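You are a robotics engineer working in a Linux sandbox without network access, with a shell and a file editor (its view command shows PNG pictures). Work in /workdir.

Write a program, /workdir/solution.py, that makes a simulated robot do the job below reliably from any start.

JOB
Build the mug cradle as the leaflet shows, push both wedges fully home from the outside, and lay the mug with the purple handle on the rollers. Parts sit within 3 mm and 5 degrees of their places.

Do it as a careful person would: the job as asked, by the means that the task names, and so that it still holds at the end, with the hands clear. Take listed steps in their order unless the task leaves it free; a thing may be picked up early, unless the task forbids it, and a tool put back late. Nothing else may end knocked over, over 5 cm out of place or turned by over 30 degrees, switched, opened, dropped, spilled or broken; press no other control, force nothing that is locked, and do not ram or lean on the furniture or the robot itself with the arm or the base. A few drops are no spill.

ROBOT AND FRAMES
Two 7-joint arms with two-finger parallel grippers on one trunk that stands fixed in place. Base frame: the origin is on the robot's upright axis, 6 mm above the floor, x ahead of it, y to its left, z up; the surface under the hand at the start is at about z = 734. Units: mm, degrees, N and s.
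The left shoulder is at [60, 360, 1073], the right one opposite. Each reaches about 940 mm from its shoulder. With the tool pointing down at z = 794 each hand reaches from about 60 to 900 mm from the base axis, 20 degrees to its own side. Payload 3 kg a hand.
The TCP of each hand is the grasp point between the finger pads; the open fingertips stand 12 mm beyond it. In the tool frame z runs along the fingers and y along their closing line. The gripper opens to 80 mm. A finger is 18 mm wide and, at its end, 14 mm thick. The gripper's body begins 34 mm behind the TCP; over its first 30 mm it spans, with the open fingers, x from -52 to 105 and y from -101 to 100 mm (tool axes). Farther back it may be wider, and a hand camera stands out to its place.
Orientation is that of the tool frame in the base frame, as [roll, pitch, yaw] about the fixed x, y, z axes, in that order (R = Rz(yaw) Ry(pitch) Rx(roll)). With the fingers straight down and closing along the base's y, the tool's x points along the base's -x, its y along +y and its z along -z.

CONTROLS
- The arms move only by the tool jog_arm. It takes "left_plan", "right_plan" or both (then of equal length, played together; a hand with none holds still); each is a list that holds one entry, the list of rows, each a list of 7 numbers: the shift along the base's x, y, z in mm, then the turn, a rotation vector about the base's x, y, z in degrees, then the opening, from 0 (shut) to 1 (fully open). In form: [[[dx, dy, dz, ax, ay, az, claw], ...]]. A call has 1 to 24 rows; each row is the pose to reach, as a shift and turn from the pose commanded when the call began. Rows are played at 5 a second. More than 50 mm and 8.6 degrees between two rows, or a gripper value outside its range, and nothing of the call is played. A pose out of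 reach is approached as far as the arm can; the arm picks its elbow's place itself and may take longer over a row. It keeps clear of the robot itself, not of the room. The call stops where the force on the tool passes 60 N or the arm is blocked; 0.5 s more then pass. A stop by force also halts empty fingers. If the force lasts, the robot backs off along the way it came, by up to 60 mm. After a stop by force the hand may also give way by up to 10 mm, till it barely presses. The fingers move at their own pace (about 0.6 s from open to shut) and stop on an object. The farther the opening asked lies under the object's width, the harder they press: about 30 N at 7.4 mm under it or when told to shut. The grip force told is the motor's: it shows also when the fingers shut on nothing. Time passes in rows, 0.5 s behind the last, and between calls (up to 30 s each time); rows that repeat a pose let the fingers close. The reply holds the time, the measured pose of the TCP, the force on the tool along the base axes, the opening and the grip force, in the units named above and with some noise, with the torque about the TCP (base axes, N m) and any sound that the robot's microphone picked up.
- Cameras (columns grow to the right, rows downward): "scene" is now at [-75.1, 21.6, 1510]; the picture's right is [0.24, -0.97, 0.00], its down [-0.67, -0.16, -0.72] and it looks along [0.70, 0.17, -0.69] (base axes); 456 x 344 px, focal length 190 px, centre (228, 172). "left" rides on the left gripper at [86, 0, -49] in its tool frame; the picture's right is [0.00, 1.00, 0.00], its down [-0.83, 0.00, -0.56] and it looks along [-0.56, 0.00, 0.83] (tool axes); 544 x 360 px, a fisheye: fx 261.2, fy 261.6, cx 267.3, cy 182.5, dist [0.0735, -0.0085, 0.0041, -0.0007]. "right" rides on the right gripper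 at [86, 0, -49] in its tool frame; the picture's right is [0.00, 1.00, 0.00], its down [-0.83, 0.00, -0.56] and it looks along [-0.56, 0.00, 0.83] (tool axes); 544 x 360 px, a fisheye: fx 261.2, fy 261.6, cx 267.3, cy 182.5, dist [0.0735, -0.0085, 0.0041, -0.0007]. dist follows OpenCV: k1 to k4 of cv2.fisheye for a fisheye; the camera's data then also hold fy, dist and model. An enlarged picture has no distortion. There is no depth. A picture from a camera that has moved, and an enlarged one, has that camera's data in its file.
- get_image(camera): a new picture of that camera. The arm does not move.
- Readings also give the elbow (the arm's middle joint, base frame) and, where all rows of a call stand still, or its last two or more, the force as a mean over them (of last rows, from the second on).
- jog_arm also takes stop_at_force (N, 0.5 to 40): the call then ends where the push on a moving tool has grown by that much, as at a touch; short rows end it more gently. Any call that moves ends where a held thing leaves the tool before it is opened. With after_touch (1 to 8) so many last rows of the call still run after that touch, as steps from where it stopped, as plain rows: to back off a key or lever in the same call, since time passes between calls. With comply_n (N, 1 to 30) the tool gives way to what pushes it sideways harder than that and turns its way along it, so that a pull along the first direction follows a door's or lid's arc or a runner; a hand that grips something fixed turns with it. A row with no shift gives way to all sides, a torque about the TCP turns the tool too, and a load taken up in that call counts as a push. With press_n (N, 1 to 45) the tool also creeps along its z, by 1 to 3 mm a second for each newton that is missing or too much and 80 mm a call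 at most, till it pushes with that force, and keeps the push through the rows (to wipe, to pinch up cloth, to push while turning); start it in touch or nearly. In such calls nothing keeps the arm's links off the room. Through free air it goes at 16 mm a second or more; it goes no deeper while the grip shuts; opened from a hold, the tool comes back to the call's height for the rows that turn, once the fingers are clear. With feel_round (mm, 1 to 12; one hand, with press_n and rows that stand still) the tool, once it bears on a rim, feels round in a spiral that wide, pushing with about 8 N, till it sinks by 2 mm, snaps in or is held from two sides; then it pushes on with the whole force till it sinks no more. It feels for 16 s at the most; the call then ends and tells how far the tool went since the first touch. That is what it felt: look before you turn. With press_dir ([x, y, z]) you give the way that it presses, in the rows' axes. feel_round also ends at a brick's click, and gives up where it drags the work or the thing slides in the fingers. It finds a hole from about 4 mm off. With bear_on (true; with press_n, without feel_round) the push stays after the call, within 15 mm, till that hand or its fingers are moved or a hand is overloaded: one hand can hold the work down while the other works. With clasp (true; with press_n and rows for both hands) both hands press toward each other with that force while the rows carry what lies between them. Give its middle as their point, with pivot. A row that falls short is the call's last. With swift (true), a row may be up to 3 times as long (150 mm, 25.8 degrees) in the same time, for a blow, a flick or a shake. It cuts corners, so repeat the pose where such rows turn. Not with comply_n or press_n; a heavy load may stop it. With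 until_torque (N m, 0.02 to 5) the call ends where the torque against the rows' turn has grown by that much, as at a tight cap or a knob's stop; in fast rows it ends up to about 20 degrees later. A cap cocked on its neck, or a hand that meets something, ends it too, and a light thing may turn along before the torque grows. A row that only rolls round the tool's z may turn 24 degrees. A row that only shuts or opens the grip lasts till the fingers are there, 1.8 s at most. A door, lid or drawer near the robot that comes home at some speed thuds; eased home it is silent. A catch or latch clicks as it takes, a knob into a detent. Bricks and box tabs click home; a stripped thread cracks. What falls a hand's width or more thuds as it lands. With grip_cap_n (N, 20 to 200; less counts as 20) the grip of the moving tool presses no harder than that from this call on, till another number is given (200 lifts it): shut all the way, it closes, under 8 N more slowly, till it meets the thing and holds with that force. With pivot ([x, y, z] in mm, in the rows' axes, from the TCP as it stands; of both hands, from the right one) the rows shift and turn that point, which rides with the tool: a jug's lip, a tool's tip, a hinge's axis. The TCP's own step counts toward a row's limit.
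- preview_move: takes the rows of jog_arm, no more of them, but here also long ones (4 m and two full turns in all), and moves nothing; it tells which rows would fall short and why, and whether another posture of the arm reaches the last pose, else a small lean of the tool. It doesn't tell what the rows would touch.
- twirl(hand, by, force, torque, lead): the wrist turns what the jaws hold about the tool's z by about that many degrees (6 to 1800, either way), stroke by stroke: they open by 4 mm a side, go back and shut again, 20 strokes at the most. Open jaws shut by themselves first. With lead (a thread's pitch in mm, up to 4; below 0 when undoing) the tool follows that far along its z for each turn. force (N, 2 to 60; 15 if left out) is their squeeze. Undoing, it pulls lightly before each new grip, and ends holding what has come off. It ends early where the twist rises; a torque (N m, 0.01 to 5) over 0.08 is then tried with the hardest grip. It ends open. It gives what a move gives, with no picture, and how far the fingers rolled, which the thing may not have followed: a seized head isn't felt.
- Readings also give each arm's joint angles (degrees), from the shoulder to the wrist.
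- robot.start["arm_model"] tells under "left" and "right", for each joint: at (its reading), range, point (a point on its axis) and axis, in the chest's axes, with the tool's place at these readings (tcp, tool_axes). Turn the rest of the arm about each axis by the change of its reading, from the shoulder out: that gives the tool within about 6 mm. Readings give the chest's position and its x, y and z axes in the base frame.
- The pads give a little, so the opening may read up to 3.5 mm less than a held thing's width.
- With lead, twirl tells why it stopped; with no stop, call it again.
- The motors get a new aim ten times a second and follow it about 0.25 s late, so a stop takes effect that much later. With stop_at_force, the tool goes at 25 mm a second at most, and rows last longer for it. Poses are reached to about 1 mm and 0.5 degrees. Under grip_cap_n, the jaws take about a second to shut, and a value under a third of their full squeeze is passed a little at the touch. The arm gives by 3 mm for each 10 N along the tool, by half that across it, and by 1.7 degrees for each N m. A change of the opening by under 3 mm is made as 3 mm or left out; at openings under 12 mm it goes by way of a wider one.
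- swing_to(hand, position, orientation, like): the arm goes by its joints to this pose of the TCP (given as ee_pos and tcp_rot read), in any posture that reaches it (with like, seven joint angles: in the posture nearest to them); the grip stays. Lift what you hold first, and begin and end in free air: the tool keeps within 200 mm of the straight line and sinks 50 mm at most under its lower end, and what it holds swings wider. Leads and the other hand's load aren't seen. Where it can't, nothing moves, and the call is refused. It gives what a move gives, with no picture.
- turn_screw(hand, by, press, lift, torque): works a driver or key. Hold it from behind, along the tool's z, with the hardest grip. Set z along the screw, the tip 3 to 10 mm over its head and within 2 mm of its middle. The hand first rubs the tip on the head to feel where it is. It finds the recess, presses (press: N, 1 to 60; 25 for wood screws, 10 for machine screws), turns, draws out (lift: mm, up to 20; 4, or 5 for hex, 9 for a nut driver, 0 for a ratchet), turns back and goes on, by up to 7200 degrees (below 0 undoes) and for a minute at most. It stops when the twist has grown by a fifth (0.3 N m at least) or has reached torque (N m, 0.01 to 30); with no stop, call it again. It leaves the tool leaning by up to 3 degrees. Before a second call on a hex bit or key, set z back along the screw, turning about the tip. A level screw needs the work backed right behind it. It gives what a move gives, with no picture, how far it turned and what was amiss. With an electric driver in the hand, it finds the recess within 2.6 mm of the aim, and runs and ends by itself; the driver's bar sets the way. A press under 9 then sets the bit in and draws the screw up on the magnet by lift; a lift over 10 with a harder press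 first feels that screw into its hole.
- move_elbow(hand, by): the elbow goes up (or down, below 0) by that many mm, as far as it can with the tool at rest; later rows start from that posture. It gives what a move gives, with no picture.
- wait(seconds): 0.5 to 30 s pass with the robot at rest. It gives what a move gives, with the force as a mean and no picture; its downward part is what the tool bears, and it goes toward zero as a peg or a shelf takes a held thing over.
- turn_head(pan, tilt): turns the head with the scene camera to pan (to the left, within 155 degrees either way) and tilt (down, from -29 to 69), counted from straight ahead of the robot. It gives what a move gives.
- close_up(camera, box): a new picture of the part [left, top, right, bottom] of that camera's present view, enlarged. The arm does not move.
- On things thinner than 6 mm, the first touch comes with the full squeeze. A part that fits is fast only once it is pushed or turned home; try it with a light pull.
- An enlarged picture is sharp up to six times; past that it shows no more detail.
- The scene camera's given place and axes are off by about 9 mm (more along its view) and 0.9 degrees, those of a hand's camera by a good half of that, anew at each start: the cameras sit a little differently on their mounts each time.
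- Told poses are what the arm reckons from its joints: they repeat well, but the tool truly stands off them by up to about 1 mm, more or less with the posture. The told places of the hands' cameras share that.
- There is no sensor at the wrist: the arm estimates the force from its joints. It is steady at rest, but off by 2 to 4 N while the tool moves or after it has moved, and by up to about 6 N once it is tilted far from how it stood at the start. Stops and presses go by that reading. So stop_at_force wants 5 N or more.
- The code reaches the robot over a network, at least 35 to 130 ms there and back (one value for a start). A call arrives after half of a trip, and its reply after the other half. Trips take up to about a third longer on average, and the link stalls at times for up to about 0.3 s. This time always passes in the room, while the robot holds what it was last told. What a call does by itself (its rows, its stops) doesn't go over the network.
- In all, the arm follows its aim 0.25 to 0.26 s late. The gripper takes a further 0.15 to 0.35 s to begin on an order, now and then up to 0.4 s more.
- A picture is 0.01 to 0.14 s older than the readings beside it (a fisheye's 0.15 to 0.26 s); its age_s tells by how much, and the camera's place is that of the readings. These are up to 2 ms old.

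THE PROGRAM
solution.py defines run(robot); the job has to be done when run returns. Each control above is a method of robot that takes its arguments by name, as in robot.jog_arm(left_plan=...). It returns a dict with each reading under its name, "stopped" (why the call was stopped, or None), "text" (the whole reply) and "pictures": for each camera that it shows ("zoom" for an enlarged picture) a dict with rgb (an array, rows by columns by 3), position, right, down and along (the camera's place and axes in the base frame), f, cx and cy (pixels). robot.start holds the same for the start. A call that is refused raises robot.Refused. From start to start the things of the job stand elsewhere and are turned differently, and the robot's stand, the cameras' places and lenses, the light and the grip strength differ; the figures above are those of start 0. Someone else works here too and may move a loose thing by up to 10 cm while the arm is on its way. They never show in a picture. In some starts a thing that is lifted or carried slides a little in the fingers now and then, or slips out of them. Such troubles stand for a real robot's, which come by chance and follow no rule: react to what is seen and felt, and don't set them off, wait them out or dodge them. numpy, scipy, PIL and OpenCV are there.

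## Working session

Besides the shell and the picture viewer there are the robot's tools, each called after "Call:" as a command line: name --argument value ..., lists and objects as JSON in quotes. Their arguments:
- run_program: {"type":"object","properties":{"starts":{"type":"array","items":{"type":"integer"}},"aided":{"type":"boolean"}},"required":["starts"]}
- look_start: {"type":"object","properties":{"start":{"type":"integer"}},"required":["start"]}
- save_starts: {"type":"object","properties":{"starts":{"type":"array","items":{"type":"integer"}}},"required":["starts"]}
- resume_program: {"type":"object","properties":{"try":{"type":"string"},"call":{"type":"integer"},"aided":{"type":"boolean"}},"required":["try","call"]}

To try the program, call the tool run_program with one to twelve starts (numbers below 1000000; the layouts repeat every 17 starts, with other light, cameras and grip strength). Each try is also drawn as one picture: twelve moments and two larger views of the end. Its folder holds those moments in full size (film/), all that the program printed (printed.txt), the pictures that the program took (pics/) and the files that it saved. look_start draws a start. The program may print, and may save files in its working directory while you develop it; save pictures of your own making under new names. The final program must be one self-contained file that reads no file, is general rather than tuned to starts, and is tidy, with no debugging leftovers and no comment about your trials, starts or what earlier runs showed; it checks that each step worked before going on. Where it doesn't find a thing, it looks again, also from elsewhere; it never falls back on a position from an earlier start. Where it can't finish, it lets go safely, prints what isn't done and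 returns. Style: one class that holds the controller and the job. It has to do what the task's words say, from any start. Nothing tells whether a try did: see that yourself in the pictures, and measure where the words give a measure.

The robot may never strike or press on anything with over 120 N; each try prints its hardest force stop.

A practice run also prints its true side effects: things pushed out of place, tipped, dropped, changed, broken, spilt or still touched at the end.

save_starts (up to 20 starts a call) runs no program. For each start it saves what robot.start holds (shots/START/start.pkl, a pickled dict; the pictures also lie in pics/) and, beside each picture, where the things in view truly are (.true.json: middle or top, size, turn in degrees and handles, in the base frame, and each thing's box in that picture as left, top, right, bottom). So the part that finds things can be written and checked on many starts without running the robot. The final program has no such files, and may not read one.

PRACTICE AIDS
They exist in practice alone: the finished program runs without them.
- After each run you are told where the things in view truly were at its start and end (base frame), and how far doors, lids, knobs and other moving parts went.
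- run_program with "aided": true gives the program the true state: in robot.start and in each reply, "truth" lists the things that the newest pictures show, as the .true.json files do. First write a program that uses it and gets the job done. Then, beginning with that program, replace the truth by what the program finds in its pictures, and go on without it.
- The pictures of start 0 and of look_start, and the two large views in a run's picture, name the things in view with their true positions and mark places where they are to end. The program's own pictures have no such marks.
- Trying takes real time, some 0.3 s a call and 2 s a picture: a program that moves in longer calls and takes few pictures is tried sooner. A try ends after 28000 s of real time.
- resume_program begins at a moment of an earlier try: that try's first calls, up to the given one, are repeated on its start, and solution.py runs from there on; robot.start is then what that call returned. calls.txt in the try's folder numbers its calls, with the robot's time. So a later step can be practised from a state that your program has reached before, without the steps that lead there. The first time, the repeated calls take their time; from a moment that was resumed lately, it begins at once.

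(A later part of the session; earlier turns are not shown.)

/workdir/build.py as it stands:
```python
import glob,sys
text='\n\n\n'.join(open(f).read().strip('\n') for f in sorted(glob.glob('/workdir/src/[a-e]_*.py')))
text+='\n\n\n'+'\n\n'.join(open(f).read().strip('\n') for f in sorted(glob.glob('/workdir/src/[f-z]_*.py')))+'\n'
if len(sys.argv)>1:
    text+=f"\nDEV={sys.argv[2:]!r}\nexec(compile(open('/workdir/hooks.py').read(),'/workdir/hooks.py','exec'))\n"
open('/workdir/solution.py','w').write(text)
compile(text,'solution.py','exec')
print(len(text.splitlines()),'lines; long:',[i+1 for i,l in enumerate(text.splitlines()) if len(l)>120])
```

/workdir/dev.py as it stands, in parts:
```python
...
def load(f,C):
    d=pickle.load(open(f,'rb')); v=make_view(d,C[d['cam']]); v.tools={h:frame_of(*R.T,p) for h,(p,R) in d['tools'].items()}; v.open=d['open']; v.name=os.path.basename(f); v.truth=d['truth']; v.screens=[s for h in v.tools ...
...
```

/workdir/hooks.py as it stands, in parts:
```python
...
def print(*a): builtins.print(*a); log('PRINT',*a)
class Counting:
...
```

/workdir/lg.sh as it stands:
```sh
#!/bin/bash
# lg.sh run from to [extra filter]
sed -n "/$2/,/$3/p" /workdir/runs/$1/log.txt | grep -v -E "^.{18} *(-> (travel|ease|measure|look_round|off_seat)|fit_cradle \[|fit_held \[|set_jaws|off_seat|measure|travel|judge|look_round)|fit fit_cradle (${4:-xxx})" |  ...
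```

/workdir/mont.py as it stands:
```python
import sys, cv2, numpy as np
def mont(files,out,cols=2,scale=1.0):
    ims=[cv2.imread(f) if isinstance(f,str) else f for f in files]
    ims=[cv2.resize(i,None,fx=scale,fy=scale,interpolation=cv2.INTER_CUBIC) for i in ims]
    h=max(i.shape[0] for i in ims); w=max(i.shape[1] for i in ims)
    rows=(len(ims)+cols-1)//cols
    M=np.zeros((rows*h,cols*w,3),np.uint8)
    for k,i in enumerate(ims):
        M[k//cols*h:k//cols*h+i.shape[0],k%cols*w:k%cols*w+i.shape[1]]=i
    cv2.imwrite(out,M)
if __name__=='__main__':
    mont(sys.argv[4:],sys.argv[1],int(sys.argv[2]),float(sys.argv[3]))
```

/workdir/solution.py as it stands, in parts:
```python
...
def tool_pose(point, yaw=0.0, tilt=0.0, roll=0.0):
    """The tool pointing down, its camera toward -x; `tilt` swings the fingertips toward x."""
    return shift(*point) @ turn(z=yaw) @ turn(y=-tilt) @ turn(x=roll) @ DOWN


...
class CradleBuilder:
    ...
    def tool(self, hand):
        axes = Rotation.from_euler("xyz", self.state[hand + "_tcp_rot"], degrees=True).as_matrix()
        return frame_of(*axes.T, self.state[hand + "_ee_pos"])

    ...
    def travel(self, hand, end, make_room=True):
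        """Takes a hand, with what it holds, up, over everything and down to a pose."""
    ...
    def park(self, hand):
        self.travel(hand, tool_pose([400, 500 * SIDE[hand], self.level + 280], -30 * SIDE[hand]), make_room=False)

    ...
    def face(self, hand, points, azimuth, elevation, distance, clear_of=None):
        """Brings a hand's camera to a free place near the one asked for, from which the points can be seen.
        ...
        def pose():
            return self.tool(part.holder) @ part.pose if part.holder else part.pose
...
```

Call:
run_program --starts '[1,2,4,10,13,14]' --aided true

```text
start 1: the program ran to its end; ended at 407 s after 274 calls; force stops 0; side effects: none; picture: runs/019_start1/film.png
truly, at the start (base frame, mm): cradle cheek middle [774.0, 284.0, 810.0], turned -88.0 degrees; rubber roller middle [792.0, -83.0, 761.0], turned 2.0 degrees; locking wedge middle [617.0, 295.0, 756.0], turned 179.0 degrees; cradle cheek middle [776.0, 225.0, 810.0], turned -88.0 degrees; rubber roller middle [807.0, -143.0, 761.0], turned -177.0 degrees; locking wedge middle [562.0, -24.0, 752.0], turned -157.0 degrees; hand rest middle [630.0, 61.0, 753.0], turned -86.0 degrees; blank mug with a purple handle middle [699.0, 390.0, 793.0], turned -115.0 degrees; slotted block middle [790.0, 255.0, 753.0], turned -88.0 degrees; roller rest middle [793.0, -113.0, 749.0], turned -88.0 degrees; cradle parts board middle [730.0, 64.0, 739.0], turned -88.0 degrees; cradle base middle [765.0, 65.0, 755.0], turned -88.0 degrees
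truly, at the end (base frame, mm): cradle cheek middle [761.0, 128.0, 812.0], turned -88.0 degrees; rubber roller middle [751.0, 64.0, 783.0], turned 92.0 degrees; locking wedge middle [706.0, 125.0, 865.0], turned 92.0 degrees; cradle cheek middle [765.0, 2.0, 812.0], turned -88.0 degrees; rubber roller middle [805.0, 66.0, 783.0], turned -88.0 degrees; locking wedge middle [711.0, 1.0, 865.0], turned -88.0 degrees; hand rest middle [708.0, 63.0, 853.0], turned -88.0 degrees; blank mug with a purple handle middle [778.0, 66.0, 847.0], turned 171.0 degrees
The cradle is built and the mug lies on it.
clock 407.2 calls 274 real 585

start 2: the program ran to its end; ended at 422 s after 292 calls; force stops 0; side effects: none; picture: runs/019_start2/film.png
truly, at the start (base frame, mm): cradle cheek middle [802.0, 158.0, 820.0], turned -92.0 degrees; rubber roller middle [796.0, -210.0, 771.0], turned -2.0 degrees; locking wedge middle [565.0, -85.0, 747.0], turned 74.0 degrees; cradle cheek middle [800.0, 98.0, 820.0], turned -92.0 degrees; rubber roller middle [794.0, -263.0, 771.0], turned -2.0 degrees; locking wedge middle [816.0, -330.0, 765.0], turned -105.0 degrees; hand rest middle [644.0, -54.0, 762.0], turned -90.0 degrees; blank mug with a purple handle middle [710.0, 300.0, 803.0], turned -114.0 degrees; slotted block middle [816.0, 127.0, 763.0], turned -92.0 degrees; roller rest middle [795.0, -236.0, 758.0], turned -92.0 degrees; cradle parts board middle [744.0, -57.0, 749.0], turned -92.0 degrees; cradle base middle [779.0, -58.0, 765.0], turned -92.0 degrees
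truly, at the end (base frame, mm): cradle cheek middle [779.0, 5.0, 822.0], turned -92.0 degrees; rubber roller middle [820.0, -60.0, 792.0], turned 88.0 degrees; locking wedge middle [723.0, 7.0, 876.0], turned 88.0 degrees; cradle cheek middle [775.0, -122.0, 822.0], turned -92.0 degrees; rubber roller middle [764.0, -58.0, 792.0], turned 89.0 degrees; locking wedge middle [719.0, -120.0, 876.0], turned -92.0 degrees; hand rest middle [721.0, -57.0, 864.0], turned -91.0 degrees; blank mug with a purple handle middle [792.0, -59.0, 858.0], turned -61.0 degrees
The cradle is built and the mug lies on it.
clock 422.1 calls 292 real 565

start 4: the program ran to its end; ended at 1321 s after 722 calls; force stops 0; side effects: none; picture: runs/019_start4/film.png
truly, at the start (base frame, mm): cradle cheek middle [765.0, 345.0, 813.0], turned -83.0 degrees; rubber roller middle [814.0, -32.0, 763.0], turned 7.0 degrees; locking wedge middle [689.0, 375.0, 757.0], turned 67.0 degrees; cradle cheek middle [772.0, 286.0, 813.0], turned -83.0 degrees; rubber roller middle [820.0, -84.0, 763.0], turned 7.0 degrees; locking wedge middle [579.0, -75.0, 739.0], turned 121.0 degrees; hand rest middle [640.0, 106.0, 754.0], turned -81.0 degrees; blank mug with a purple handle middle [848.0, 489.0, 795.0], turned 127.0 degrees; cradle parts board middle [739.0, 118.0, 741.0], turned -83.0 degrees; roller rest middle [817.0, -58.0, 750.0], turned -83.0 degrees
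truly, at the end (base frame, mm): cradle cheek middle [786.0, -29.0, 815.0], turned -85.0 degrees; rubber roller middle [819.0, -85.0, 763.0], turned 6.0 degrees; locking wedge middle [689.0, 375.0, 757.0], turned 67.0 degrees; cradle cheek middle [792.0, -97.0, 778.0], turned -67.0 degrees; rubber roller middle [825.0, -138.0, 763.0], turned 6.0 degrees; locking wedge middle [579.0, -75.0, 739.0], turned 121.0 degrees; hand rest middle [640.0, 106.0, 754.0], turned -81.0 degrees; blank mug with a purple handle middle [848.0, 488.0, 795.0], turned 127.0 degrees
right cheek: the left hand was stopped on its way
right cheek: the cheek is not in the fingers
the cheek is nowhere to be seen
the cheek is nowhere to be seen
left cheek: there is no way to take it
the cheek is nowhere to be seen
left cheek: there is no way to take it
the cheek is nowhere to be seen
left cheek: there is no way to take it
the cheek is nowhere to be seen
left cheek: there is no way to take it
the cheek is nowhere to be seen
left cheek: there is no way to take it
the cheek is nowhere to be seen
left cheek: there is no way to take it
the cheek is nowhere to be seen
left cheek: there is no way to take it
the cheek is nowhere to be seen
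left cheek: there is no way to take it
the cheek is nowhere to be seen
left cheek: there is no way to take it
the cheek is nowhere to be seen
left cheek: there is no way to take it
the left cheek could not be put in place
Not done: left cheek, rear roller, front roller, hand rest, right wedge, left wedge, mug
clock 1320.7 calls 722 real 1555

start 10: the program ran to its end; ended at 631 s after 392 calls; force stops 0; side effects: none; picture: runs/019_start10/film.png
truly, at the start (base frame, mm): cradle cheek middle [830.0, 249.0, 824.0], turned -89.0 degrees; rubber roller middle [878.0, -128.0, 775.0], turned -172.0 degrees; locking wedge middle [601.0, 221.0, 763.0], turned -37.0 degrees; cradle cheek middle [831.0, 190.0, 824.0], turned -89.0 degrees; rubber roller middle [840.0, -182.0, 774.0], turned 1.0 degrees; locking wedge middle [597.0, 88.0, 757.0], turned -99.0 degrees; hand rest middle [680.0, 26.0, 766.0], turned -87.0 degrees; blank mug with a purple handle middle [846.0, 378.0, 806.0], turned 68.0 degrees; slotted block middle [845.0, 219.0, 766.0], turned -89.0 degrees; roller rest middle [840.0, -155.0, 762.0], turned -89.0 degrees; cradle parts board middle [780.0, 27.0, 753.0], turned -89.0 degrees; cradle base middle [816.0, 27.0, 768.0], turned -89.0 degrees
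truly, at the end (base frame, mm): cradle cheek middle [814.0, 91.0, 826.0], turned -90.0 degrees; rubber roller middle [801.0, 27.0, 796.0], turned 91.0 degrees; locking wedge middle [601.0, 221.0, 763.0], turned -38.0 degrees; cradle cheek middle [815.0, -36.0, 826.0], turned -89.0 degrees; rubber roller middle [857.0, 28.0, 796.0], turned 91.0 degrees; locking wedge middle [597.0, 88.0, 757.0], turned -99.0 degrees; hand rest middle [759.0, 27.0, 867.0], turned -90.0 degrees; blank mug with a purple handle middle [846.0, 378.0, 806.0], turned 68.0 degrees
right wedge: the fingers do not get round the wedge
right wedge: the fingers do not get round the wedge
right wedge: the fingers do not get round the wedge
right wedge: the fingers do not get round the wedge
right wedge: the fingers do not get round the wedge
right wedge: the fingers do not get round the wedge
right wedge: the fingers do not get round the wedge
right wedge: the fingers do not get round the wedge
right wedge: the fingers do not get round the wedge
right wedge: the fingers do not get round the wedge
the right wedge could not be put in place
Not done: right wedge, left wedge, mug
clock 630.8 calls 392 real 676

start 13: the program ran to its end; ended at 323 s after 202 calls; force stops 0; side effects: none; picture: runs/019_start13/film.png
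truly, at the start (base frame, mm): cradle cheek middle [824.0, 359.0, 819.0], turned -85.0 degrees; rubber roller middle [866.0, -21.0, 769.0], turned 5.0 degrees; locking wedge middle [617.0, 182.0, 758.0], turned 50.0 degrees; cradle cheek middle [830.0, 300.0, 819.0], turned -85.0 degrees; rubber roller middle [872.0, -79.0, 769.0], turned 5.0 degrees; locking wedge middle [664.0, -38.0, 764.0], turned -171.0 degrees; hand rest middle [698.0, 121.0, 761.0], turned -83.0 degrees; blank mug with a purple handle middle [782.0, 505.0, 801.0], turned -133.0 degrees; slotted block middle [842.0, 331.0, 761.0], turned -85.0 degrees; cradle parts board middle [796.0, 131.0, 748.0], turned -85.0 degrees; cradle base middle [830.0, 134.0, 763.0], turned -85.0 degrees; roller rest middle [869.0, -49.0, 756.0], turned -85.0 degrees
truly, at the end (base frame, mm): cradle cheek middle [822.0, 197.0, 821.0], turned -84.0 degrees; rubber roller middle [866.0, -21.0, 769.0], turned 5.0 degrees; locking wedge middle [617.0, 182.0, 758.0], turned 50.0 degrees; cradle cheek middle [834.0, 70.0, 821.0], turned -85.0 degrees; rubber roller middle [871.0, 138.0, 791.0], turned 96.0 degrees; locking wedge middle [664.0, -38.0, 764.0], turned -171.0 degrees; hand rest middle [698.0, 121.0, 761.0], turned -83.0 degrees; blank mug with a purple handle middle [782.0, 505.0, 801.0], turned -133.0 degrees
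front roller: there is no way to take it
front roller: there is no way to take it
front roller: there is no way to take it
front roller: there is no way to take it
front roller: there is no way to take it
front roller: there is no way to take it
front roller: there is no way to take it
front roller: there is no way to take it
front roller: there is no way to take it
front roller: there is no way to take it
the front roller could not be put in place
Not done: front roller, hand rest, right wedge, left wedge, mug
clock 322.6 calls 202 real 377

start 14: the program ran to its end; ended at 393 s after 254 calls; force stops 0; side effects: none; picture: runs/019_start14/film.png
truly, at the start (base frame, mm): cradle cheek middle [763.0, 258.0, 811.0], turned -90.0 degrees; rubber roller middle [769.0, -134.0, 762.0], turned 0.0 degrees; locking wedge middle [737.0, 156.0, 757.0], turned 170.0 degrees; cradle cheek middle [763.0, 200.0, 811.0], turned -90.0 degrees; rubber roller middle [769.0, -186.0, 762.0], turned 0.0 degrees; locking wedge middle [675.0, -250.0, 757.0], turned -119.0 degrees; hand rest middle [611.0, 30.0, 754.0], turned -88.0 degrees; blank mug with a purple handle middle [754.0, 408.0, 793.0], turned 99.0 degrees; roller rest middle [769.0, -160.0, 750.0], turned -90.0 degrees; slotted block middle [778.0, 229.0, 754.0], turned -90.0 degrees; cradle base middle [747.0, 30.0, 756.0], turned -90.0 degrees; cradle parts board middle [711.0, 30.0, 741.0], turned -90.0 degrees
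truly, at the end (base frame, mm): cradle cheek middle [745.0, 92.0, 813.0], turned -90.0 degrees; rubber roller middle [787.0, 29.0, 784.0], turned 90.0 degrees; locking wedge middle [737.0, 156.0, 757.0], turned 170.0 degrees; cradle cheek middle [745.0, -33.0, 813.0], turned -90.0 degrees; rubber roller middle [733.0, 29.0, 784.0], turned 90.0 degrees; locking wedge middle [691.0, -32.0, 865.0], turned -90.0 degrees; hand rest middle [691.0, 29.0, 853.0], turned -90.0 degrees; blank mug with a purple handle middle [754.0, 408.0, 793.0], turned 99.0 degrees
left wedge: there is no way to take it
left wedge: there is no way to take it
left wedge: there is no way to take it
left wedge: there is no way to take it
left wedge: there is no way to take it
left wedge: there is no way to take it
left wedge: there is no way to take it
left wedge: there is no way to take it
left wedge: there is no way to take it
left wedge: there is no way to take it
the left wedge could not be put in place
Not done: left wedge, mug
clock 393.0 calls 254 real 494
```

```bash
cd /workdir; ./lg.sh 019_start4 "mount right cheek" "mount left cheek" | head -60
```

```text
98 mount right cheek
98 advance right cheek
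98 find_missing
98 plan cheek right cheek
98 -> plan plan(left,6,cost 0.4,place None) cpu 0.0
98 plan cheek right cheek
98 -> plan plan(left,6,cost 0.5,place None) cpu 0.0
98 take left cheek ns
99 play left 8 [-0.15, -0.48, -0.18] [0.09, 0.1, -0.03] F [-0.4, 0.0, 0.3] open 23.3
99 recheck left cheek
100 fit recheck cheek <[786.9 288.2 764.3] x7 z[0.0, -0.0, 1.0]> sup 1.00/98 |err [ 0. 0.4 -1. ] yaw -83.0 tilt 0 d [ 0.2 -0.4 -0.1 0.1 0.1 -0.1] 
101 play left 2 [-0.3, 0.22, 0.26] [-0.01, 0.02, 0.08] F [0.8, 0.8, 0.7] open 23.3
102 play left 2 [0.44, -0.42, -0.14] [-0.01, 0.02, 0.08] F [-1.3, 0.3, -0.5] open 23.3
103 play left 3 [0.11, 0.01, -0.1] [-0.0, 0.02, 0.06] F [-1.4, 0.7, -1.0] open 9.0
103 insert cheek right cheek <[0. 0. 0.] x0 z[0.0, 0.0, 1.0]>
103 carry cheek <[794.7 59.9 801.2] x7 z[-0.0, -0.0, 1.0]>
104 play left 2 [-0.23, 0.2, 0.16] [-0.0, 0.01, 0.04] F [-0.1, 1.4, -1.3] open 9.0
105 ! {'stopped in row 8 (left hand)': 'the held thing left the tool; the commanded pose is now the '}
105 play left 8 [-0.19, -0.47, 0.11] [0.06, 0.01, 0.09] F [-1.2, 1.2, 0.3] open 0.0
105 PRINT right cheek: the left hand was stopped on its way
105 recover
105 survey
105 face right arr(8, 3) 4.0 45 340
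105 park left
106 play left 18 [-0.4, 0.1, -0.43] [0.09, -0.05, -0.0] F [-1.6, 0.1, -0.2] open 0.0
107 play right 11 [0.09, -0.04, 0.11] [-0.01, 0.1, 0.0] F [2.4, -1.1, 0.3] open 80.0
108 face right arr(8, 3) 74.0 45 340
109 play right 12 [-0.32, -0.57, 0.41] [-0.05, -0.19, 0.06] F [2.1, -0.8, 0.0] open 80.0
110 fit survey base <[775. 121.7 765.8] x7 z[-0.0, -0.0, 1.0]> sup 0.78/322 |err [ 0. -0.3 -1. ] yaw -83.0 tilt 0 d [ 0.2 -0.4 -0. 0. 0. -0.1] 
110 fit survey base <[775. 121.7 765.8] x7 z[-0.0, -0.0, 1.0]> sup 0.78/322 |err [ 0. -0.3 -1. ] yaw -83.0 tilt 0 d [ 0.2 -0.4 -0. 0. 0. -0.1] 
110 fit survey base <[775. 121.7 765.8] x7 z[-0.0, -0.0, 1.0]> sup 0.78/322 |err [ 0. -0.3 -1. ] yaw -83.0 tilt 0 d [ 0.2 -0.4 -0. 0. 0. 2.9] 
110 fit survey base <[775. 121.7 765.8] x7 z[-0.0, -0.0, 1.0]> sup 0.78/322 |err [ 0. -0.3 -1. ] yaw -83.0 tilt 0 d [ 0.2 -0.4 -0. 0. 0. -3. ] 
110 fit_cradle base <[775. 121.7 765.8] x7 z[-0.0, -0.0, 1.0]> sup 0.78/321 |err [ 0. -0.3 -1. ] yaw -83.0 tilt 0 d [-0. -0. -0. 0. 0. 0.] 
110 -> survey True cpu 0.7
110 set_aside cheek
110 put_down cheek <[602.3 376.2 760.5] x-23 z[-0.0, -0.0, 1.0]>
110 carry cheek <[602.3 376.2 785.5] x-23 z[-0.0, -0.0, 1.0]>
111 play left 8 [0.1, -0.09, -0.73] [0.06, -0.04, -0.11] F [0.7, -0.4, -0.9] open 0.0
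111 lose cheek
111 PRINT right cheek: the cheek is not in the fingers
111 recover
111 survey
111 face left arr(8, 3) -11.6 45 340
111 park right
112 play right 15 [-0.2, -0.1, 0.27] [0.31, 0.06, 0.2] F [1.7, -0.6, 0.1] open 80.0
113 play left 9 [-0.17, -0.3, 0.29] [-0.1, -0.02, -0.19] F [-0.7, 0.5, -0.2] open 80.0
114 face left arr(8, 3) 58.4 45 340
115 play left 12 [-0.12, 0.09, 0.29] [0.1, -0.17, -0.13] F [-2.1, 0.5, 1.2] open 80.0
116 fit survey base <[775.2 122.1 765.8] x7 z[-0.0, -0.0, 1.0]> sup 0.71/295 |err [ 0.2 0.1 -1. ] yaw -83.0 tilt 0 d [ 0.2 0.4 -0. -0. -0. 0.1] 
116 fit survey base <[775.2 122.1 765.8] x7 z[-0.0, -0.0, 1.0]> sup 0.71/295 |err [ 0.2 0.1 -1. ] yaw -83.0 tilt 0 d [ 0.2 0.4 -0. -0. -0. 0.1] 
116 fit survey base <[775.2 122.1 765.8] x7 z[-0.0, -0.0, 1.0]> sup 0.71/296 |err [ 0.2 0.1 -1. ] yaw -83.0 tilt 0 d [ 0.2 0.4 -0. -0. -0. -2.9] 
116 fit survey base <[775.2 122.1 765.8] x7 z[-0.0, -0.0, 1.0]> sup 0.71/296 |err [ 0.2 0.1 -1. ] yaw -83.0 tilt 0 d [ 0.2 0.4 -0. -0. -0. 3.1] 
116 fit_cradle base <[775.2 122.1 765.8] x7 z[-0.0, -0.0, 1.0]> sup 0.72/298 |err [ 0.2 0.2 -1. ] yaw -83.0 tilt 0 d [ 0. 0. -0. -0. -0. 0.] 
116 -> survey True cpu 0.7
116 advance right cheek
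116 find_missing
116 find cheek
116 overlook 0
117 play left 11 [0.3, 0.3, -0.13] [-0.1, -0.0, 0.21] F [1.1, 0.6, -1.4] open 80.0
119 play right 9 [0.7, 0.0, -0.03] [-0.2, -0.1, -0.19] F [1.0, 0.1, 1.5] open 80.0
```

```bash
cd /workdir; W=180 ./lg.sh 019_start10 "mount right wedge" "PRINT" | head -30; grep -E "fit examine wedge" runs/019_start10/log.txt | head -3 | cut -c1-200;  grep -E "\-> plan" runs/019_start10/log.txt | tail -8 | cut -c1-160
```

```text
201 mount right wedge
201 advance right wedge
201 find_missing
201 plan wedge right wedge
201 -> plan plan(right,4,cost 0.5,place None) cpu 0.0
201 plan wedge right wedge
201 -> plan plan(left,72,cost 6.1,place <[635.8 20.4 758.4] x61 z[-0.0, 0.0, 1.0]>) cpu 0.1
201 take right wedge ns
201 park left
202 play left 15 [-0.1, 0.0, -0.52] [-0.01, -0.22, -0.1] F [-0.1, -0.3, -0.1] open 49.0
203 ! {'right hand out of reach, approached as far as the arm can': 'row 10 (row 10: joint 1 at its end (1 is at the shoulder); s'}
203 play right 14 [42.01, -105.53, 42.23] [14.24, 7.57, -12.85] F [0.6, -1.3, -0.3] open 22.2
204 ! {'right hand out of reach, approached as far as the arm can': 'row 1 (row 1: joint 1 at its end (1 is at the shoulder); sho'}
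204 play right 5 [41.71, -105.53, 106.65] [14.24, 7.58, -12.75] F [1.1, -1.0, 0.4] open 22.2
204 recheck right wedge
205 fit recheck wedge <[609.5 218.5 755.7] x142 z[-0.44, -0.01, 0.9]> sup 1.00/109 |err [0.3 0.3 0.2] yaw -38.0 tilt 26 d [ 0.2 -0.5 -0.2 0.1 -0.3 -0.4] 
206 ! {'right hand out of reach, approached as far as the arm can': 'row 1 (row 1: joint 1 at its end (1 is at the shoulder); sho'}
206 play right 5 [30.65, -107.06, 129.8] [13.95, 7.3, -12.45] F [0.0, -1.0, 0.0] open 22.2
207 ! {'right hand out of reach, approached as far as the arm can': 'row 1 (row 1: joint 1 at its end (1 is at the shoulder); sho'}
207 play right 6 [18.15, -107.07, 154.5] [14.09, 6.73, -12.42] F [2.8, -1.4, -0.1] open 22.2
208 ! {'right hand out of reach, approached as far as the arm can': 'row 1 (row 1: joint 1 at its end (1 is at the shoulder); sho'}
208 play right 5 [42.11, -106.47, 104.7] [14.02, 6.8, -12.44] F [2.8, -1.4, -0.2] open 22.2
208 lose wedge
208 PRINT right wedge: the fingers do not get round the wedge
  50   82.9    93        fit examine wedge <[609.3 218.  756. ] x143 z[-0.44, -0.01, 0.9]> sup 1.00/231 |err [ 0.1 -0.2  0.4] yaw -37.0 tilt 27 d [-0. -0.  0.  0.  0. -0.] 
  54   90.0   102        fit examine wedge <[596.3  82.4 747.6] x81 z[0.0, -0.0, 1.0]> sup 1.00/240 |err [ 0.1 -0.7  0.8] yaw -99.0 tilt 0 d [-0.1 -0.  -0.1  0.   0.1 -0. ] 
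 221  322.6   414         fit examine wedge <[608.9 218.1 756. ] x142 z[-0.43, -0.01, 0.9]> sup 1.00/228 |err [-0.2 -0.1  0.4] yaw -38.0 tilt 26 d [-0.  0. -0. -0. -0. -0.] 
 323  505.1   570      -> plan plan(right,0,cost 1.4,place None) cpu 0.0
 323  505.1   571      -> plan plan(left,72,cost 6.1,place <[635.8  20.4 758.4] x61 z[-0.0, 0.0, 1.0]>) cpu 0.1
 343  541.5   601      -> plan plan(right,24,cost 1.5,place None) cpu 0.0
 343  541.5   601      -> plan plan(left,72,cost 6.1,place <[635.8  20.4 758.4] x61 z[-0.0, 0.0, 1.0]>) cpu 0.1
 363  578.7   633      -> plan plan(right,10,cost 1.6,place None) cpu 0.0
 363  578.7   634      -> plan plan(left,72,cost 6.1,place <[635.8  20.4 758.4] x61 z[-0.0, 0.0, 1.0]>) cpu 0.1
 383  616.0   665      -> plan plan(right,22,cost 1.6,place None) cpu 0.0
 383  616.0   666      -> plan plan(left,72,cost 6.1,place <[635.8  20.4 758.4] x61 z[-0.0, 0.0, 1.0]>) cpu 0.1
```

```bash
cd /workdir; python3 -c "
import pickle
d=pickle.load(open('shots/0/start.pkl','rb'))
m=d['arm_model']['right']
print(m if not isinstance(m,dict) else {k:v for k,v in m.items()})
" | cut -c1-1500; grep -E "fit (fit_cradle|survey) base|PRINT|take |!" runs/019_start4/log.txt | awk '!s[$1 $4]++' | sed -n '5,22p' | cut -c1-170; grep -E "examine" runs/019_start4/log.txt | grep -E "fit |   examine" | sed -n 1,44p | sed -E 's/  +/ /g' | cut -c1-150
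```

```text
{'at': [13.42, 4.09, 4.92, 110.22, -0.44, 65.71, 18.4], 'range': [[-164.0, 164.0], [-99.0, 99.0], [-164.0, 164.0], [6.0, 174.0], [-164.0, 164.0], [-33.0, 179.0], [-209.0, 119.0]], 'point': [[60.0, -360.0, 0.0], [60.0, -360.0, 0.0], [81.9, -354.8, 315.2], [160.0, -328.9, 309.3], [524.3, -207.6, 226.6], [524.3, -207.6, 226.6], [607.8, -179.8, 119.6]], 'axis': [[0.0, 0.0, 1.0], [-0.2321, 0.9727, 0.0], [0.0693, 0.0165, 0.9975], [-0.3145, 0.9492, 0.0061], [0.8644, 0.289, -0.4113], [-0.3175, 0.9483, -0.0009], [0.0002, -0.0009, -1.0]], 'slides': [False, False, False, False, False, False, False], 'tcp': [607.8, -179.9, 19.6], 'tool_axes': [[-1.0, -0.0019, -0.0002], [-0.0019, 1.0, -0.0009], [0.0002, -0.0009, -1.0]]}
 111  188.2   192    PRINT right cheek: the cheek is not in the fingers
 116  197.5   199       fit survey base <[775.2 122.1 765.8] x7 z[-0.0, -0.0, 1.0]> sup 0.71/295 |err [ 0.2  0.1 -1. ] yaw -83.0 tilt 0 d [ 0.2  0.4 -0.  -0.  -0.   0.1] 
 166  286.2   296      PRINT the cheek is nowhere to be seen
 166  286.2   296     take left cheek ns
 176  302.5   328         fit fit_cradle base <[774.5 122.  765.8] x7 z[-0.0, -0.0, 1.0]> sup 0.91/298 |err [-0.5  1.  -1. ] yaw -83.0 tilt 0 d [ 0. -0.  0.  0. -0.  0.] 
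 179  305.1   337          fit fit_cradle base <[774.9 116.8 765.8] x7 z[-0.0, -0.0, 1.0]> sup 0.93/327 |err [-0.1 -0.2 -1. ] yaw -83.0 tilt 0 d [ 0.1 -0.1  0.   0.  -0. 
 182  307.2   345          fit fit_cradle base <[775.5 109.5 765.8] x7 z[-0.0, -0.0, 1.0]> sup 0.93/331 |err [-0.5  0.5 -1. ] yaw -83.0 tilt 0 d [ 0.1 -0.   0.   0.  -0. 
 185  309.2   352          fit fit_cradle base <[775.7 102.3 765.8] x7 z[-0.0, -0.0, 1.0]> sup 0.93/295 |err [-0.3  0.4 -1. ] yaw -83.0 tilt 0 d [ 0.1 -0.   0.   0.  -0. 
 187  311.3   361           ! {'stopped in row 3 (left hand)': 'the force on the tool changed by as much as was asked; the c'}
 189  312.4   363          fit fit_cradle base <[776.6  95.  765.8] x7 z[-0.0, -0.0, 1.0]> sup 0.92/293 |err [-0.4  0.  -1.1] yaw -83.0 tilt 0 d [ 0.1 -0.   0.   0.  -0. 
 192  314.7   371         fit fit_cradle base <[776.7  94.2 765.8] x7 z[-0.0, -0.0, 1.0]> sup 0.93/291 |err [-0.3  0.2 -1.1] yaw -83.0 tilt 0 d [ 0. -0.  0.  0.  0. -0.] 
 195  317.1   380          fit fit_cradle base <[777.3  86.1 765.8] x6 z[-0.0, -0.0, 1.0]> sup 0.90/284 |err [-0.7  0.1 -1.1] yaw -84.0 tilt 0 d [ 0.1 -0.1  0.   0.  -0. 
 198  319.3   388          fit fit_cradle base <[777.7  79.2 765.8] x6 z[-0.0, -0.0, 1.0]> sup 0.94/277 |err [-0.3  0.2 -1.1] yaw -84.0 tilt 0 d [ 0.1 -0.   0.   0.  -0. 
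 201  321.5   395          fit fit_cradle base <[778.1  72.3 765.8] x6 z[-0.0, -0.0, 1.0]> sup 0.95/275 |err [ 0.1  0.3 -1.1] yaw -84.0 tilt 0 d [ 0. -0.  0.  0. -0. -0.]
 203  323.6   403           ! {'stopped in row 3 (left hand)': 'the force on the tool changed by as much as was asked; the c'}
 205  324.7   406          fit fit_cradle base <[779.   64.8 765.8] x6 z[-0.0, -0.0, 1.0]> sup 0.86/283 |err [-0.  -0.1 -1.1] yaw -84.0 tilt 0 d [ 0.  -0.1  0.   0.  -0. 
 208  326.8   414         fit fit_cradle base <[779.3  63.4 765.8] x6 z[-0.0, -0.0, 1.0]> sup 0.85/279 |err [-0.7  0.4 -1.1] yaw -84.0 tilt 0 d [ 0. -0.  0.  0. -0.  0.] 
 211  329.2   423          fit fit_cradle base <[779.9  57.9 765.8] x6 z[-0.0, -0.0, 1.0]> sup 0.77/268 |err [-0.1 -0.1 -1.1] yaw -84.0 tilt 0 d [ 0.1 -0.   0.   0.  -0. 
 25 27.1 33 examine slotted block [760. 308. 781.4] 52
 29 34.8 41 fit examine slotted block <[782.5 318. 747. ] x7 z[0.0, 0.0, 1.0]> sup 0.94/387 |err [-1.5 1. 0.1] yaw -83.0 tilt 0 d [-0. -0. 0.1 -0. -0.
 29 34.8 42 examine mug [876. 556. 804.1] 52
 33 44.1 51 fit examine mug <[835.1 505.8 746.8] x-8 z[0.0, -0.0, 1.0]> sup 0.90/282 |err [ 8.3 13.9 -0. ] yaw 127.0 tilt 0 d [-0. 0. 0. 0. -0. 2.1] 
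 33 44.1 52 examine hand rest [640. 104. 761.3] 52
 38 57.0 64 fit examine hand rest <[639.8 106.3 746.5] x9 z[-0.01, -0.0, 1.0]> sup 0.82/326 |err [-0.3 0.3 -0.4] yaw -81.0 tilt 0 d [-0. 0. -0. 0. 0. 
 38 57.0 64 examine roller [448. 548. 749.1] 52
 42 66.8 72 fit examine roller <[439.8 511.8 776. ] x-84 z[-0.15, -0.0, 0.99]> sup 0.77/200 |err [-374.2 543.8 13. ] yaw 7.0 tilt 0 d [ 1.1 -1.3 5.9 -
 42 66.8 73 examine roller [828. 436. 761.4] 52
 46 73.2 79 fit examine roller <[850. 407.2 751.1] x-86 z[0.01, 0.07, 1.0]> sup 0.84/98 |err [ 36. 439.2 -11.9] yaw 7.0 tilt 0 d [-1.5 -0. 0.1 -1.4 -5
 50 78.8 84 examine roller [440. 552. 749.1] 72
 54 86.8 91 fit examine roller <[464.5 516.5 745.5] x-84 z[0.16, 0.08, 0.98]> sup 0.48/113 |err [-349.5 548.5 -17.5] yaw 7.0 tilt 0 d [ 0.1 0.6 -0.5 -
 54 86.8 91 examine roller [828. 440. 761.4] 72
 58 93.3 98 fit examine roller <[849.7 411.7 755.3] x-89 z[0.14, 0.19, 0.97]> sup 0.59/100 |err [ 35.7 443.7 -7.7] yaw 7.0 tilt 0 d [ 2. -2.2 3.2 1.5 
 58 93.3 98 examine roller [724. 240. 761.4] 72
 62 100.2 104 fit examine roller <[713.7 277.1 756.6] x-83 z[0.06, -0.02, 1.0]> sup 0.53/109 |err [-100.3 309.1 -6.4] yaw 7.0 tilt 0 d [-0. -0. 0. 1.7
 66 106.8 110 examine roller [440. 552. 749.1] 40
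 70 113.5 116 fit examine roller <[414.4 530.1 736.8] x-83 z[-0.02, 0.05, 1.0]> sup 0.36/83 |err [-399.6 562.1 -26.2] yaw 7.0 tilt 0 d [ 0.2 0.7 -1.1 
 70 113.5 116 examine roller [828. 440. 761.4] 40
 74 120.5 124 fit examine roller <[825.3 466. 754.6] x-58 z[0.07, -0.14, 0.99]> sup 0.16/16 |err [ 11.3 498. -8.4] yaw 7.0 tilt 0 d [0.2 1.4 0.9 0.5 3
 74 120.5 124 examine roller [452. 508. 749.1] 40
 78 128.1 130 fit examine roller <[420.9 475.7 746.2] x57 z[0.03, 0.1, 0.99]> sup 0.30/69 |err [-393.1 507.7 -16.8] yaw 7.0 tilt 0 d [ 0.7 0. -0.3 -3.
 78 128.1 130 examine roller [860. -88. 761.4] 40
 82 134.3 137 fit examine roller <[827.1 -83.4 763.2] x7 z[-0.01, 0.09, 1.0]> sup 0.78/181 |err [7.1 0.6 0.2] yaw 7.0 tilt 0 d [ 0.1 0. 0. -1. 0. 0. ]
 82 134.3 137 examine roller [440. 552. 749.1] 52
 86 142.0 144 fit examine roller <[457.6 529.1 736.2] x-78 z[0.07, -0.17, 0.98]> sup 0.43/93 |err [-356.4 561.1 -26.8] yaw 7.0 tilt 0 d [-1.3 3.4 -5.2
 86 142.0 144 examine roller [852. -24. 761.4] 52
 90 149.0 150 fit examine roller <[815. -31.4 762.1] x7 z[0.0, 0.02, 1.0]> sup 0.95/227 |err [ 1. 0.6 -0.9] yaw 7.0 tilt 0 d [-0. 0. 0. 0.2 0. 0. ] 
 90 149.0 151 examine wedge [576. -68. 739.1] 52
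 94 156.2 157 fit examine wedge <[584.8 -65.6 737.4] x-59 z[-0.86, -0.51, -0.0]> sup 1.00/246 |err [-0.5 -0.2 -1.6] yaw 121.0 tilt 90 d [ 0. 0. 0. -0.
 94 156.2 158 examine wedge [688. 372. 751.4] 52
 98 163.7 165 fit examine wedge <[690.9 380.7 746.3] x-113 z[0.0, 0.0, 1.0]> sup 1.00/241 |err [-0. 1. -0.3] yaw 67.0 tilt 0 d [-0.1 0.1 -0.1 -0. 0. 0
 120 203.5 205 examine cheek [892. 280. 749.1] 52
 124 208.7 213 fit examine cheek <[886.4 312.3 761.9] x-84 z[0.85, 0.1, 0.52]> sup 0.29/64 |err [160.3 -14. -26.7] yaw -83.0 tilt 0 d [ 1. 3.2 1.4 11.
 124 208.7 213 examine cheek [884. 348. 749.1] 52
 128 218.3 224 fit examine cheek <[887.9 337.5 755.7] x99 z[0.99, 0.15, 0.04]> sup 0.39/57 |err [172.2 -16.4 -56.2] yaw -83.0 tilt 0 d [-1.1 1.2 -0.7 
 132 225.7 230 examine cheek [892. 288. 749.1] 72
 136 231.2 237 fit examine cheek <[893.6 312.4 749.9] x100 z[0.98, 0.17, -0.05]> sup 0.43/54 |err [178. -40.1 -66.6] yaw -83.0 tilt 0 d [-0.7 2.9 -2. 
 136 231.2 238 examine cheek [884. 356. 749.1] 72
 140 238.6 246 fit examine cheek <[949.9 379.1 770. ] x4 z[0.06, -0.99, 0.09]> sup 0.43/73 |err [172.9 -15.3 -39.6] yaw -83.0 tilt 0 d [-0.4 3.2 1.9 -
 140 238.6 246 examine cheek [996. 540. 749.1] 72
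 146 247.1 254 fit examine cheek <[1021.6 581.8 747.5] x10 z[0.06, -0.01, 1.0]> sup 0.16/41 |err [244.6 232.6 -17.1] yaw -83.0 tilt 0 d [-4.8 -0.3 -2.
 150 255.5 261 examine cheek [892. 284. 749.1] 40
 154 261.0 269 fit examine cheek <[970.6 253.7 761.1] x5 z[-0.08, 1.0, -0.04]> sup 0.23/22 |err [187. -46.2 -57. ] yaw -83.0 tilt 0 d [-0.3 -5.1 -1.8 
```

```bash
cd /workdir/runs/019_start4/ov; ls | sed -n 18,50p | tr '\n' ' '; python3 /workdir/mont.py /workdir/pics/m.png 2 0.7 0116_fit_cradle_base.jpg $(ls *examine_cheek* | head -5)
```

```text
0100_recheck_cheek.jpg 0110_fit_cradle_base.jpg 0110_survey_base.jpg 0116_fit_cradle_base.jpg 0116_survey_base.jpg 0124_examine_cheek.jpg 0128_examine_cheek.jpg 0136_examine_cheek.jpg 0140_examine_cheek.jpg 0146_examine_cheek.jpg 0154_examine_cheek.jpg 0158_examine_cheek.jpg 0162_examine_cheek.jpg 0166_examine_cheek.jpg 0168_recheck_cheek.jpg 0176_fit_cradle_base.jpg 0179_fit_cradle_base.jpg 0182_fit_cradle_base.jpg 0185_fit_cradle_base.jpg 0189_fit_cradle_base.jpg 0192_fit_cradle_base.jpg 0195_fit_cradle_base.jpg 0198_fit_cradle_base.jpg 0201_fit_cradle_base.jpg 0205_fit_cradle_base.jpg 0208_fit_cradle_base.jpg 0211_fit_cradle_base.jpg 0214_fit_cradle_base.jpg 0217_fit_cradle_base.jpg 0221_fit_cradle_base.jpg 0224_fit_cradle_base.jpg 0227_fit_cradle_base.jpg 0230_fit_cradle_base.jpg 
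```

View /workdir/pics/m.png

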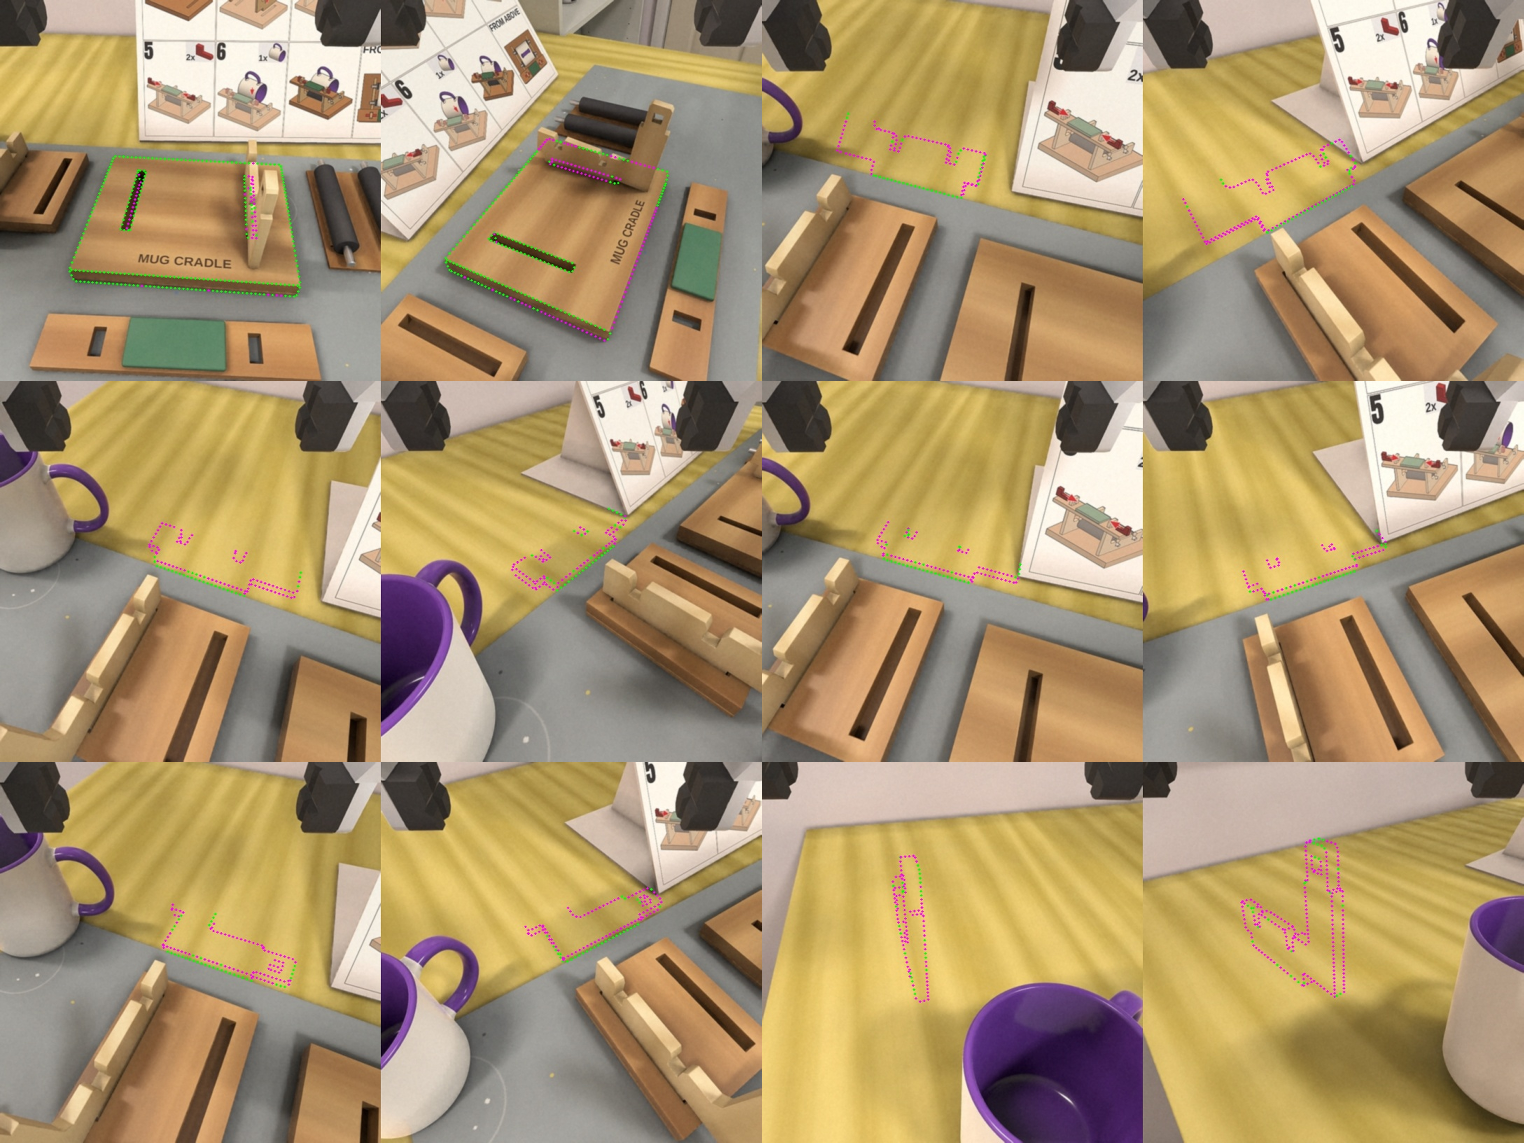

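```bash
cd /workdir; grep -l "out of reach" runs/01[5-9]*/log.txt | xargs grep -c "out of reach"; cat > exp1.py <<'EOF'
def run(robot):
    robot=Counting(robot)
    me=ME[0]=CradleBuilder.__new__(CradleBuilder); vars(me).update(pickle.load(open('/workdir/runs/019_start10/ck201.pkl','rb')),robot=robot,state=robot.start,overviews=[])
    P=builtins.print
    def j(t): P(t,me.state['left_joint angles'],me.state['right_joint angles'],me.state['right_elbow'])
    j('now'); me.park('left'); j('parked left')
    me.travel('right',tool_pose([610,0,1000],-38)); j('mid')
    me.travel('right',tool_pose([610,120,1000],-38)); j('mid')
    me.travel('right',tool_pose([610,220,1000],-38)); j('far'); P(me.state['text'][:900])
    me.park('right'); j('parked')
EOF
python3 build.py dev; cat exp1.py >> solution.py
```

```text
52
1439 lines; long: [850, 856, 1122, 1260]
```

Call:
resume_program --try "019_start10" --call 201

```text
start 10: the program ran to its end; ended at 302 s after 7 calls; force stops 0; side effects: none; picture: runs/020_start10/film.png
truly, at the start (base frame, mm): cradle cheek middle [830.0, 249.0, 824.0], turned -89.0 degrees; rubber roller middle [878.0, -128.0, 775.0], turned -172.0 degrees; locking wedge middle [601.0, 221.0, 763.0], turned -37.0 degrees; cradle cheek middle [831.0, 190.0, 824.0], turned -89.0 degrees; rubber roller middle [840.0, -182.0, 774.0], turned 1.0 degrees; locking wedge middle [597.0, 88.0, 757.0], turned -99.0 degrees; hand rest middle [680.0, 26.0, 766.0], turned -87.0 degrees; blank mug with a purple handle middle [846.0, 378.0, 806.0], turned 68.0 degrees; slotted block middle [845.0, 219.0, 766.0], turned -89.0 degrees; roller rest middle [840.0, -155.0, 762.0], turned -89.0 degrees; cradle parts board middle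 [780.0, 27.0, 753.0], turned -89.0 degrees; cradle base middle [816.0, 27.0, 768.0], turned -89.0 degrees
truly, at the end (base frame, mm): cradle cheek middle [814.0, 91.0, 826.0], turned -90.0 degrees; rubber roller middle [801.0, 27.0, 796.0], turned 91.0 degrees; locking wedge middle [601.0, 221.0, 763.0], turned -38.0 degrees; cradle cheek middle [815.0, -36.0, 826.0], turned -89.0 degrees; rubber roller middle [857.0, 28.0, 796.0], turned 91.0 degrees; locking wedge middle [597.0, 88.0, 757.0], turned -99.0 degrees; hand rest middle [759.0, 27.0, 867.0], turned -90.0 degrees; blank mug with a purple handle middle [846.0, 378.0, 806.0], turned 68.0 degrees
now [15.5, 53.4, 16.9, 61.0, -15.0, 67.4, -57.8] [136.2, -46.1, -112.2, 93.0, -13.9, 55.4, -66.3] [293.0, -476.9, 1269.9]
parked left [-19.2, -29.9, -3.2, 153.3, -1.8, 56.8, -51.0] [136.2, -46.2, -112.1, 93.0, -13.9, 55.5, -66.2] [292.9, -478.1, 1270.0]
mid [-19.1, -29.9, -3.2, 153.3, -1.7, 56.8, -51.0] [163.2, -39.5, -117.6, 96.5, -37.8, 67.6, 93.5] [302.0, -356.8, 1293.0]
mid [-19.1, -29.9, -3.2, 153.3, -1.7, 56.8, -51.0] [163.6, -71.0, -90.7, 85.7, -71.0, 90.6, 107.5] [369.9, -365.0, 1175.0]
far [-19.1, -29.9, -3.2, 153.3, -1.7, 56.8, -51.0] [163.6, -71.0, -90.7, 85.7, -71.0, 90.6, 107.5] [369.9, -365.0, 1175.0]
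clock: 298.2
left_ee_pos: [399.9, 499.5, 1038.0]
left_tcp_rot: [-179.8, 0.0, 149.9]
left_ft_force: [0.1, -0.4, -0.7]
left_ft_torque: [0.07, 0.03, -0.04]
left_opening: 49.0
left_grip_force: 0.0
left_joint angles: [-19.1, -29.9, -3.2, 153.3, -1.7, 56.8, -51.0]
left_elbow: [-23.0, 335.9, 1387.9]
right_ee_pos: [610.2, 48.6, 1000.0]
right_tcp_rot: [179.9, -0.1, 141.8]
right_ft_force: [2.0, -1.1, -0.9]
right_ft_torque: [-0.01, 0.0, -0.09]
right_opening: 80.0
right_grip_force: 0.2
right_joint angles: [163.6, -71.0, -90.7, 85.7, -71.0, 90.6, 107.5]
right_elbow: [369.9, -365.0, 1175.0]
right hand out of reach, approached as far as the arm can: row 1 (row 1: joint 1 at its end (1 is at the shoulder); short by 43.0 mm and 0.0 degrees)
right joints allow a turn about the tool's z of: [10.0, -310.0]
chest position: [0.1, 0.1, 1072.9]
chest axes: [[1.0, 0.0, 0.0], [0.0, 1.0, 0.0], [0.0, 0.0, 1.0]]
hea
parked [-19.1, -29.8, -3.2, 153.3, -1.7, 56.8, -51.0] [57.9, -82.5, -62.0, 147.1, -62.5, 97.9, -1.4] [-41.8, -659.9, 1153.0]
```

```bash
cd /workdir; cat > exp1.py <<'EOF'
def run(robot):
    robot=Counting(robot)
    me=ME[0]=CradleBuilder.__new__(CradleBuilder); vars(me).update(pickle.load(open('/workdir/runs/019_start10/ck201.pkl','rb')),robot=robot,state=robot.start,overviews=[])
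    P=builtins.print
    def j(t): P(t,me.state['clock'],me.state['right_joint angles'],me.state['right_elbow'],me.state['right_ee_pos'])
    me.park('right'); j('parked')
    me.state=robot.move_elbow(hand='right',by=200); j('elbow'); me.aim['right']=me.tool('right')
    me.state=robot.swing_to(hand='right',position=me.state['right_ee_pos'],orientation=me.state['right_tcp_rot'],like=[-20,-30,0,150,0,57,-50]); j('swing'); me.aim['right']=me.tool('right')
    b=me.base.pose[None,:3,3]
    for k in range(2):
      for place in ((-5,65,380),(80,50,310),(25,38,330),(85,26,330),(20,18,300)):
        me.face('right',b,*place); j(place)
      me.park('right'); j('parked')
EOF
python3 build.py dev; cat exp1.py >> solution.py
```

```text
1439 lines; long: [850, 856, 1122, 1260]
```

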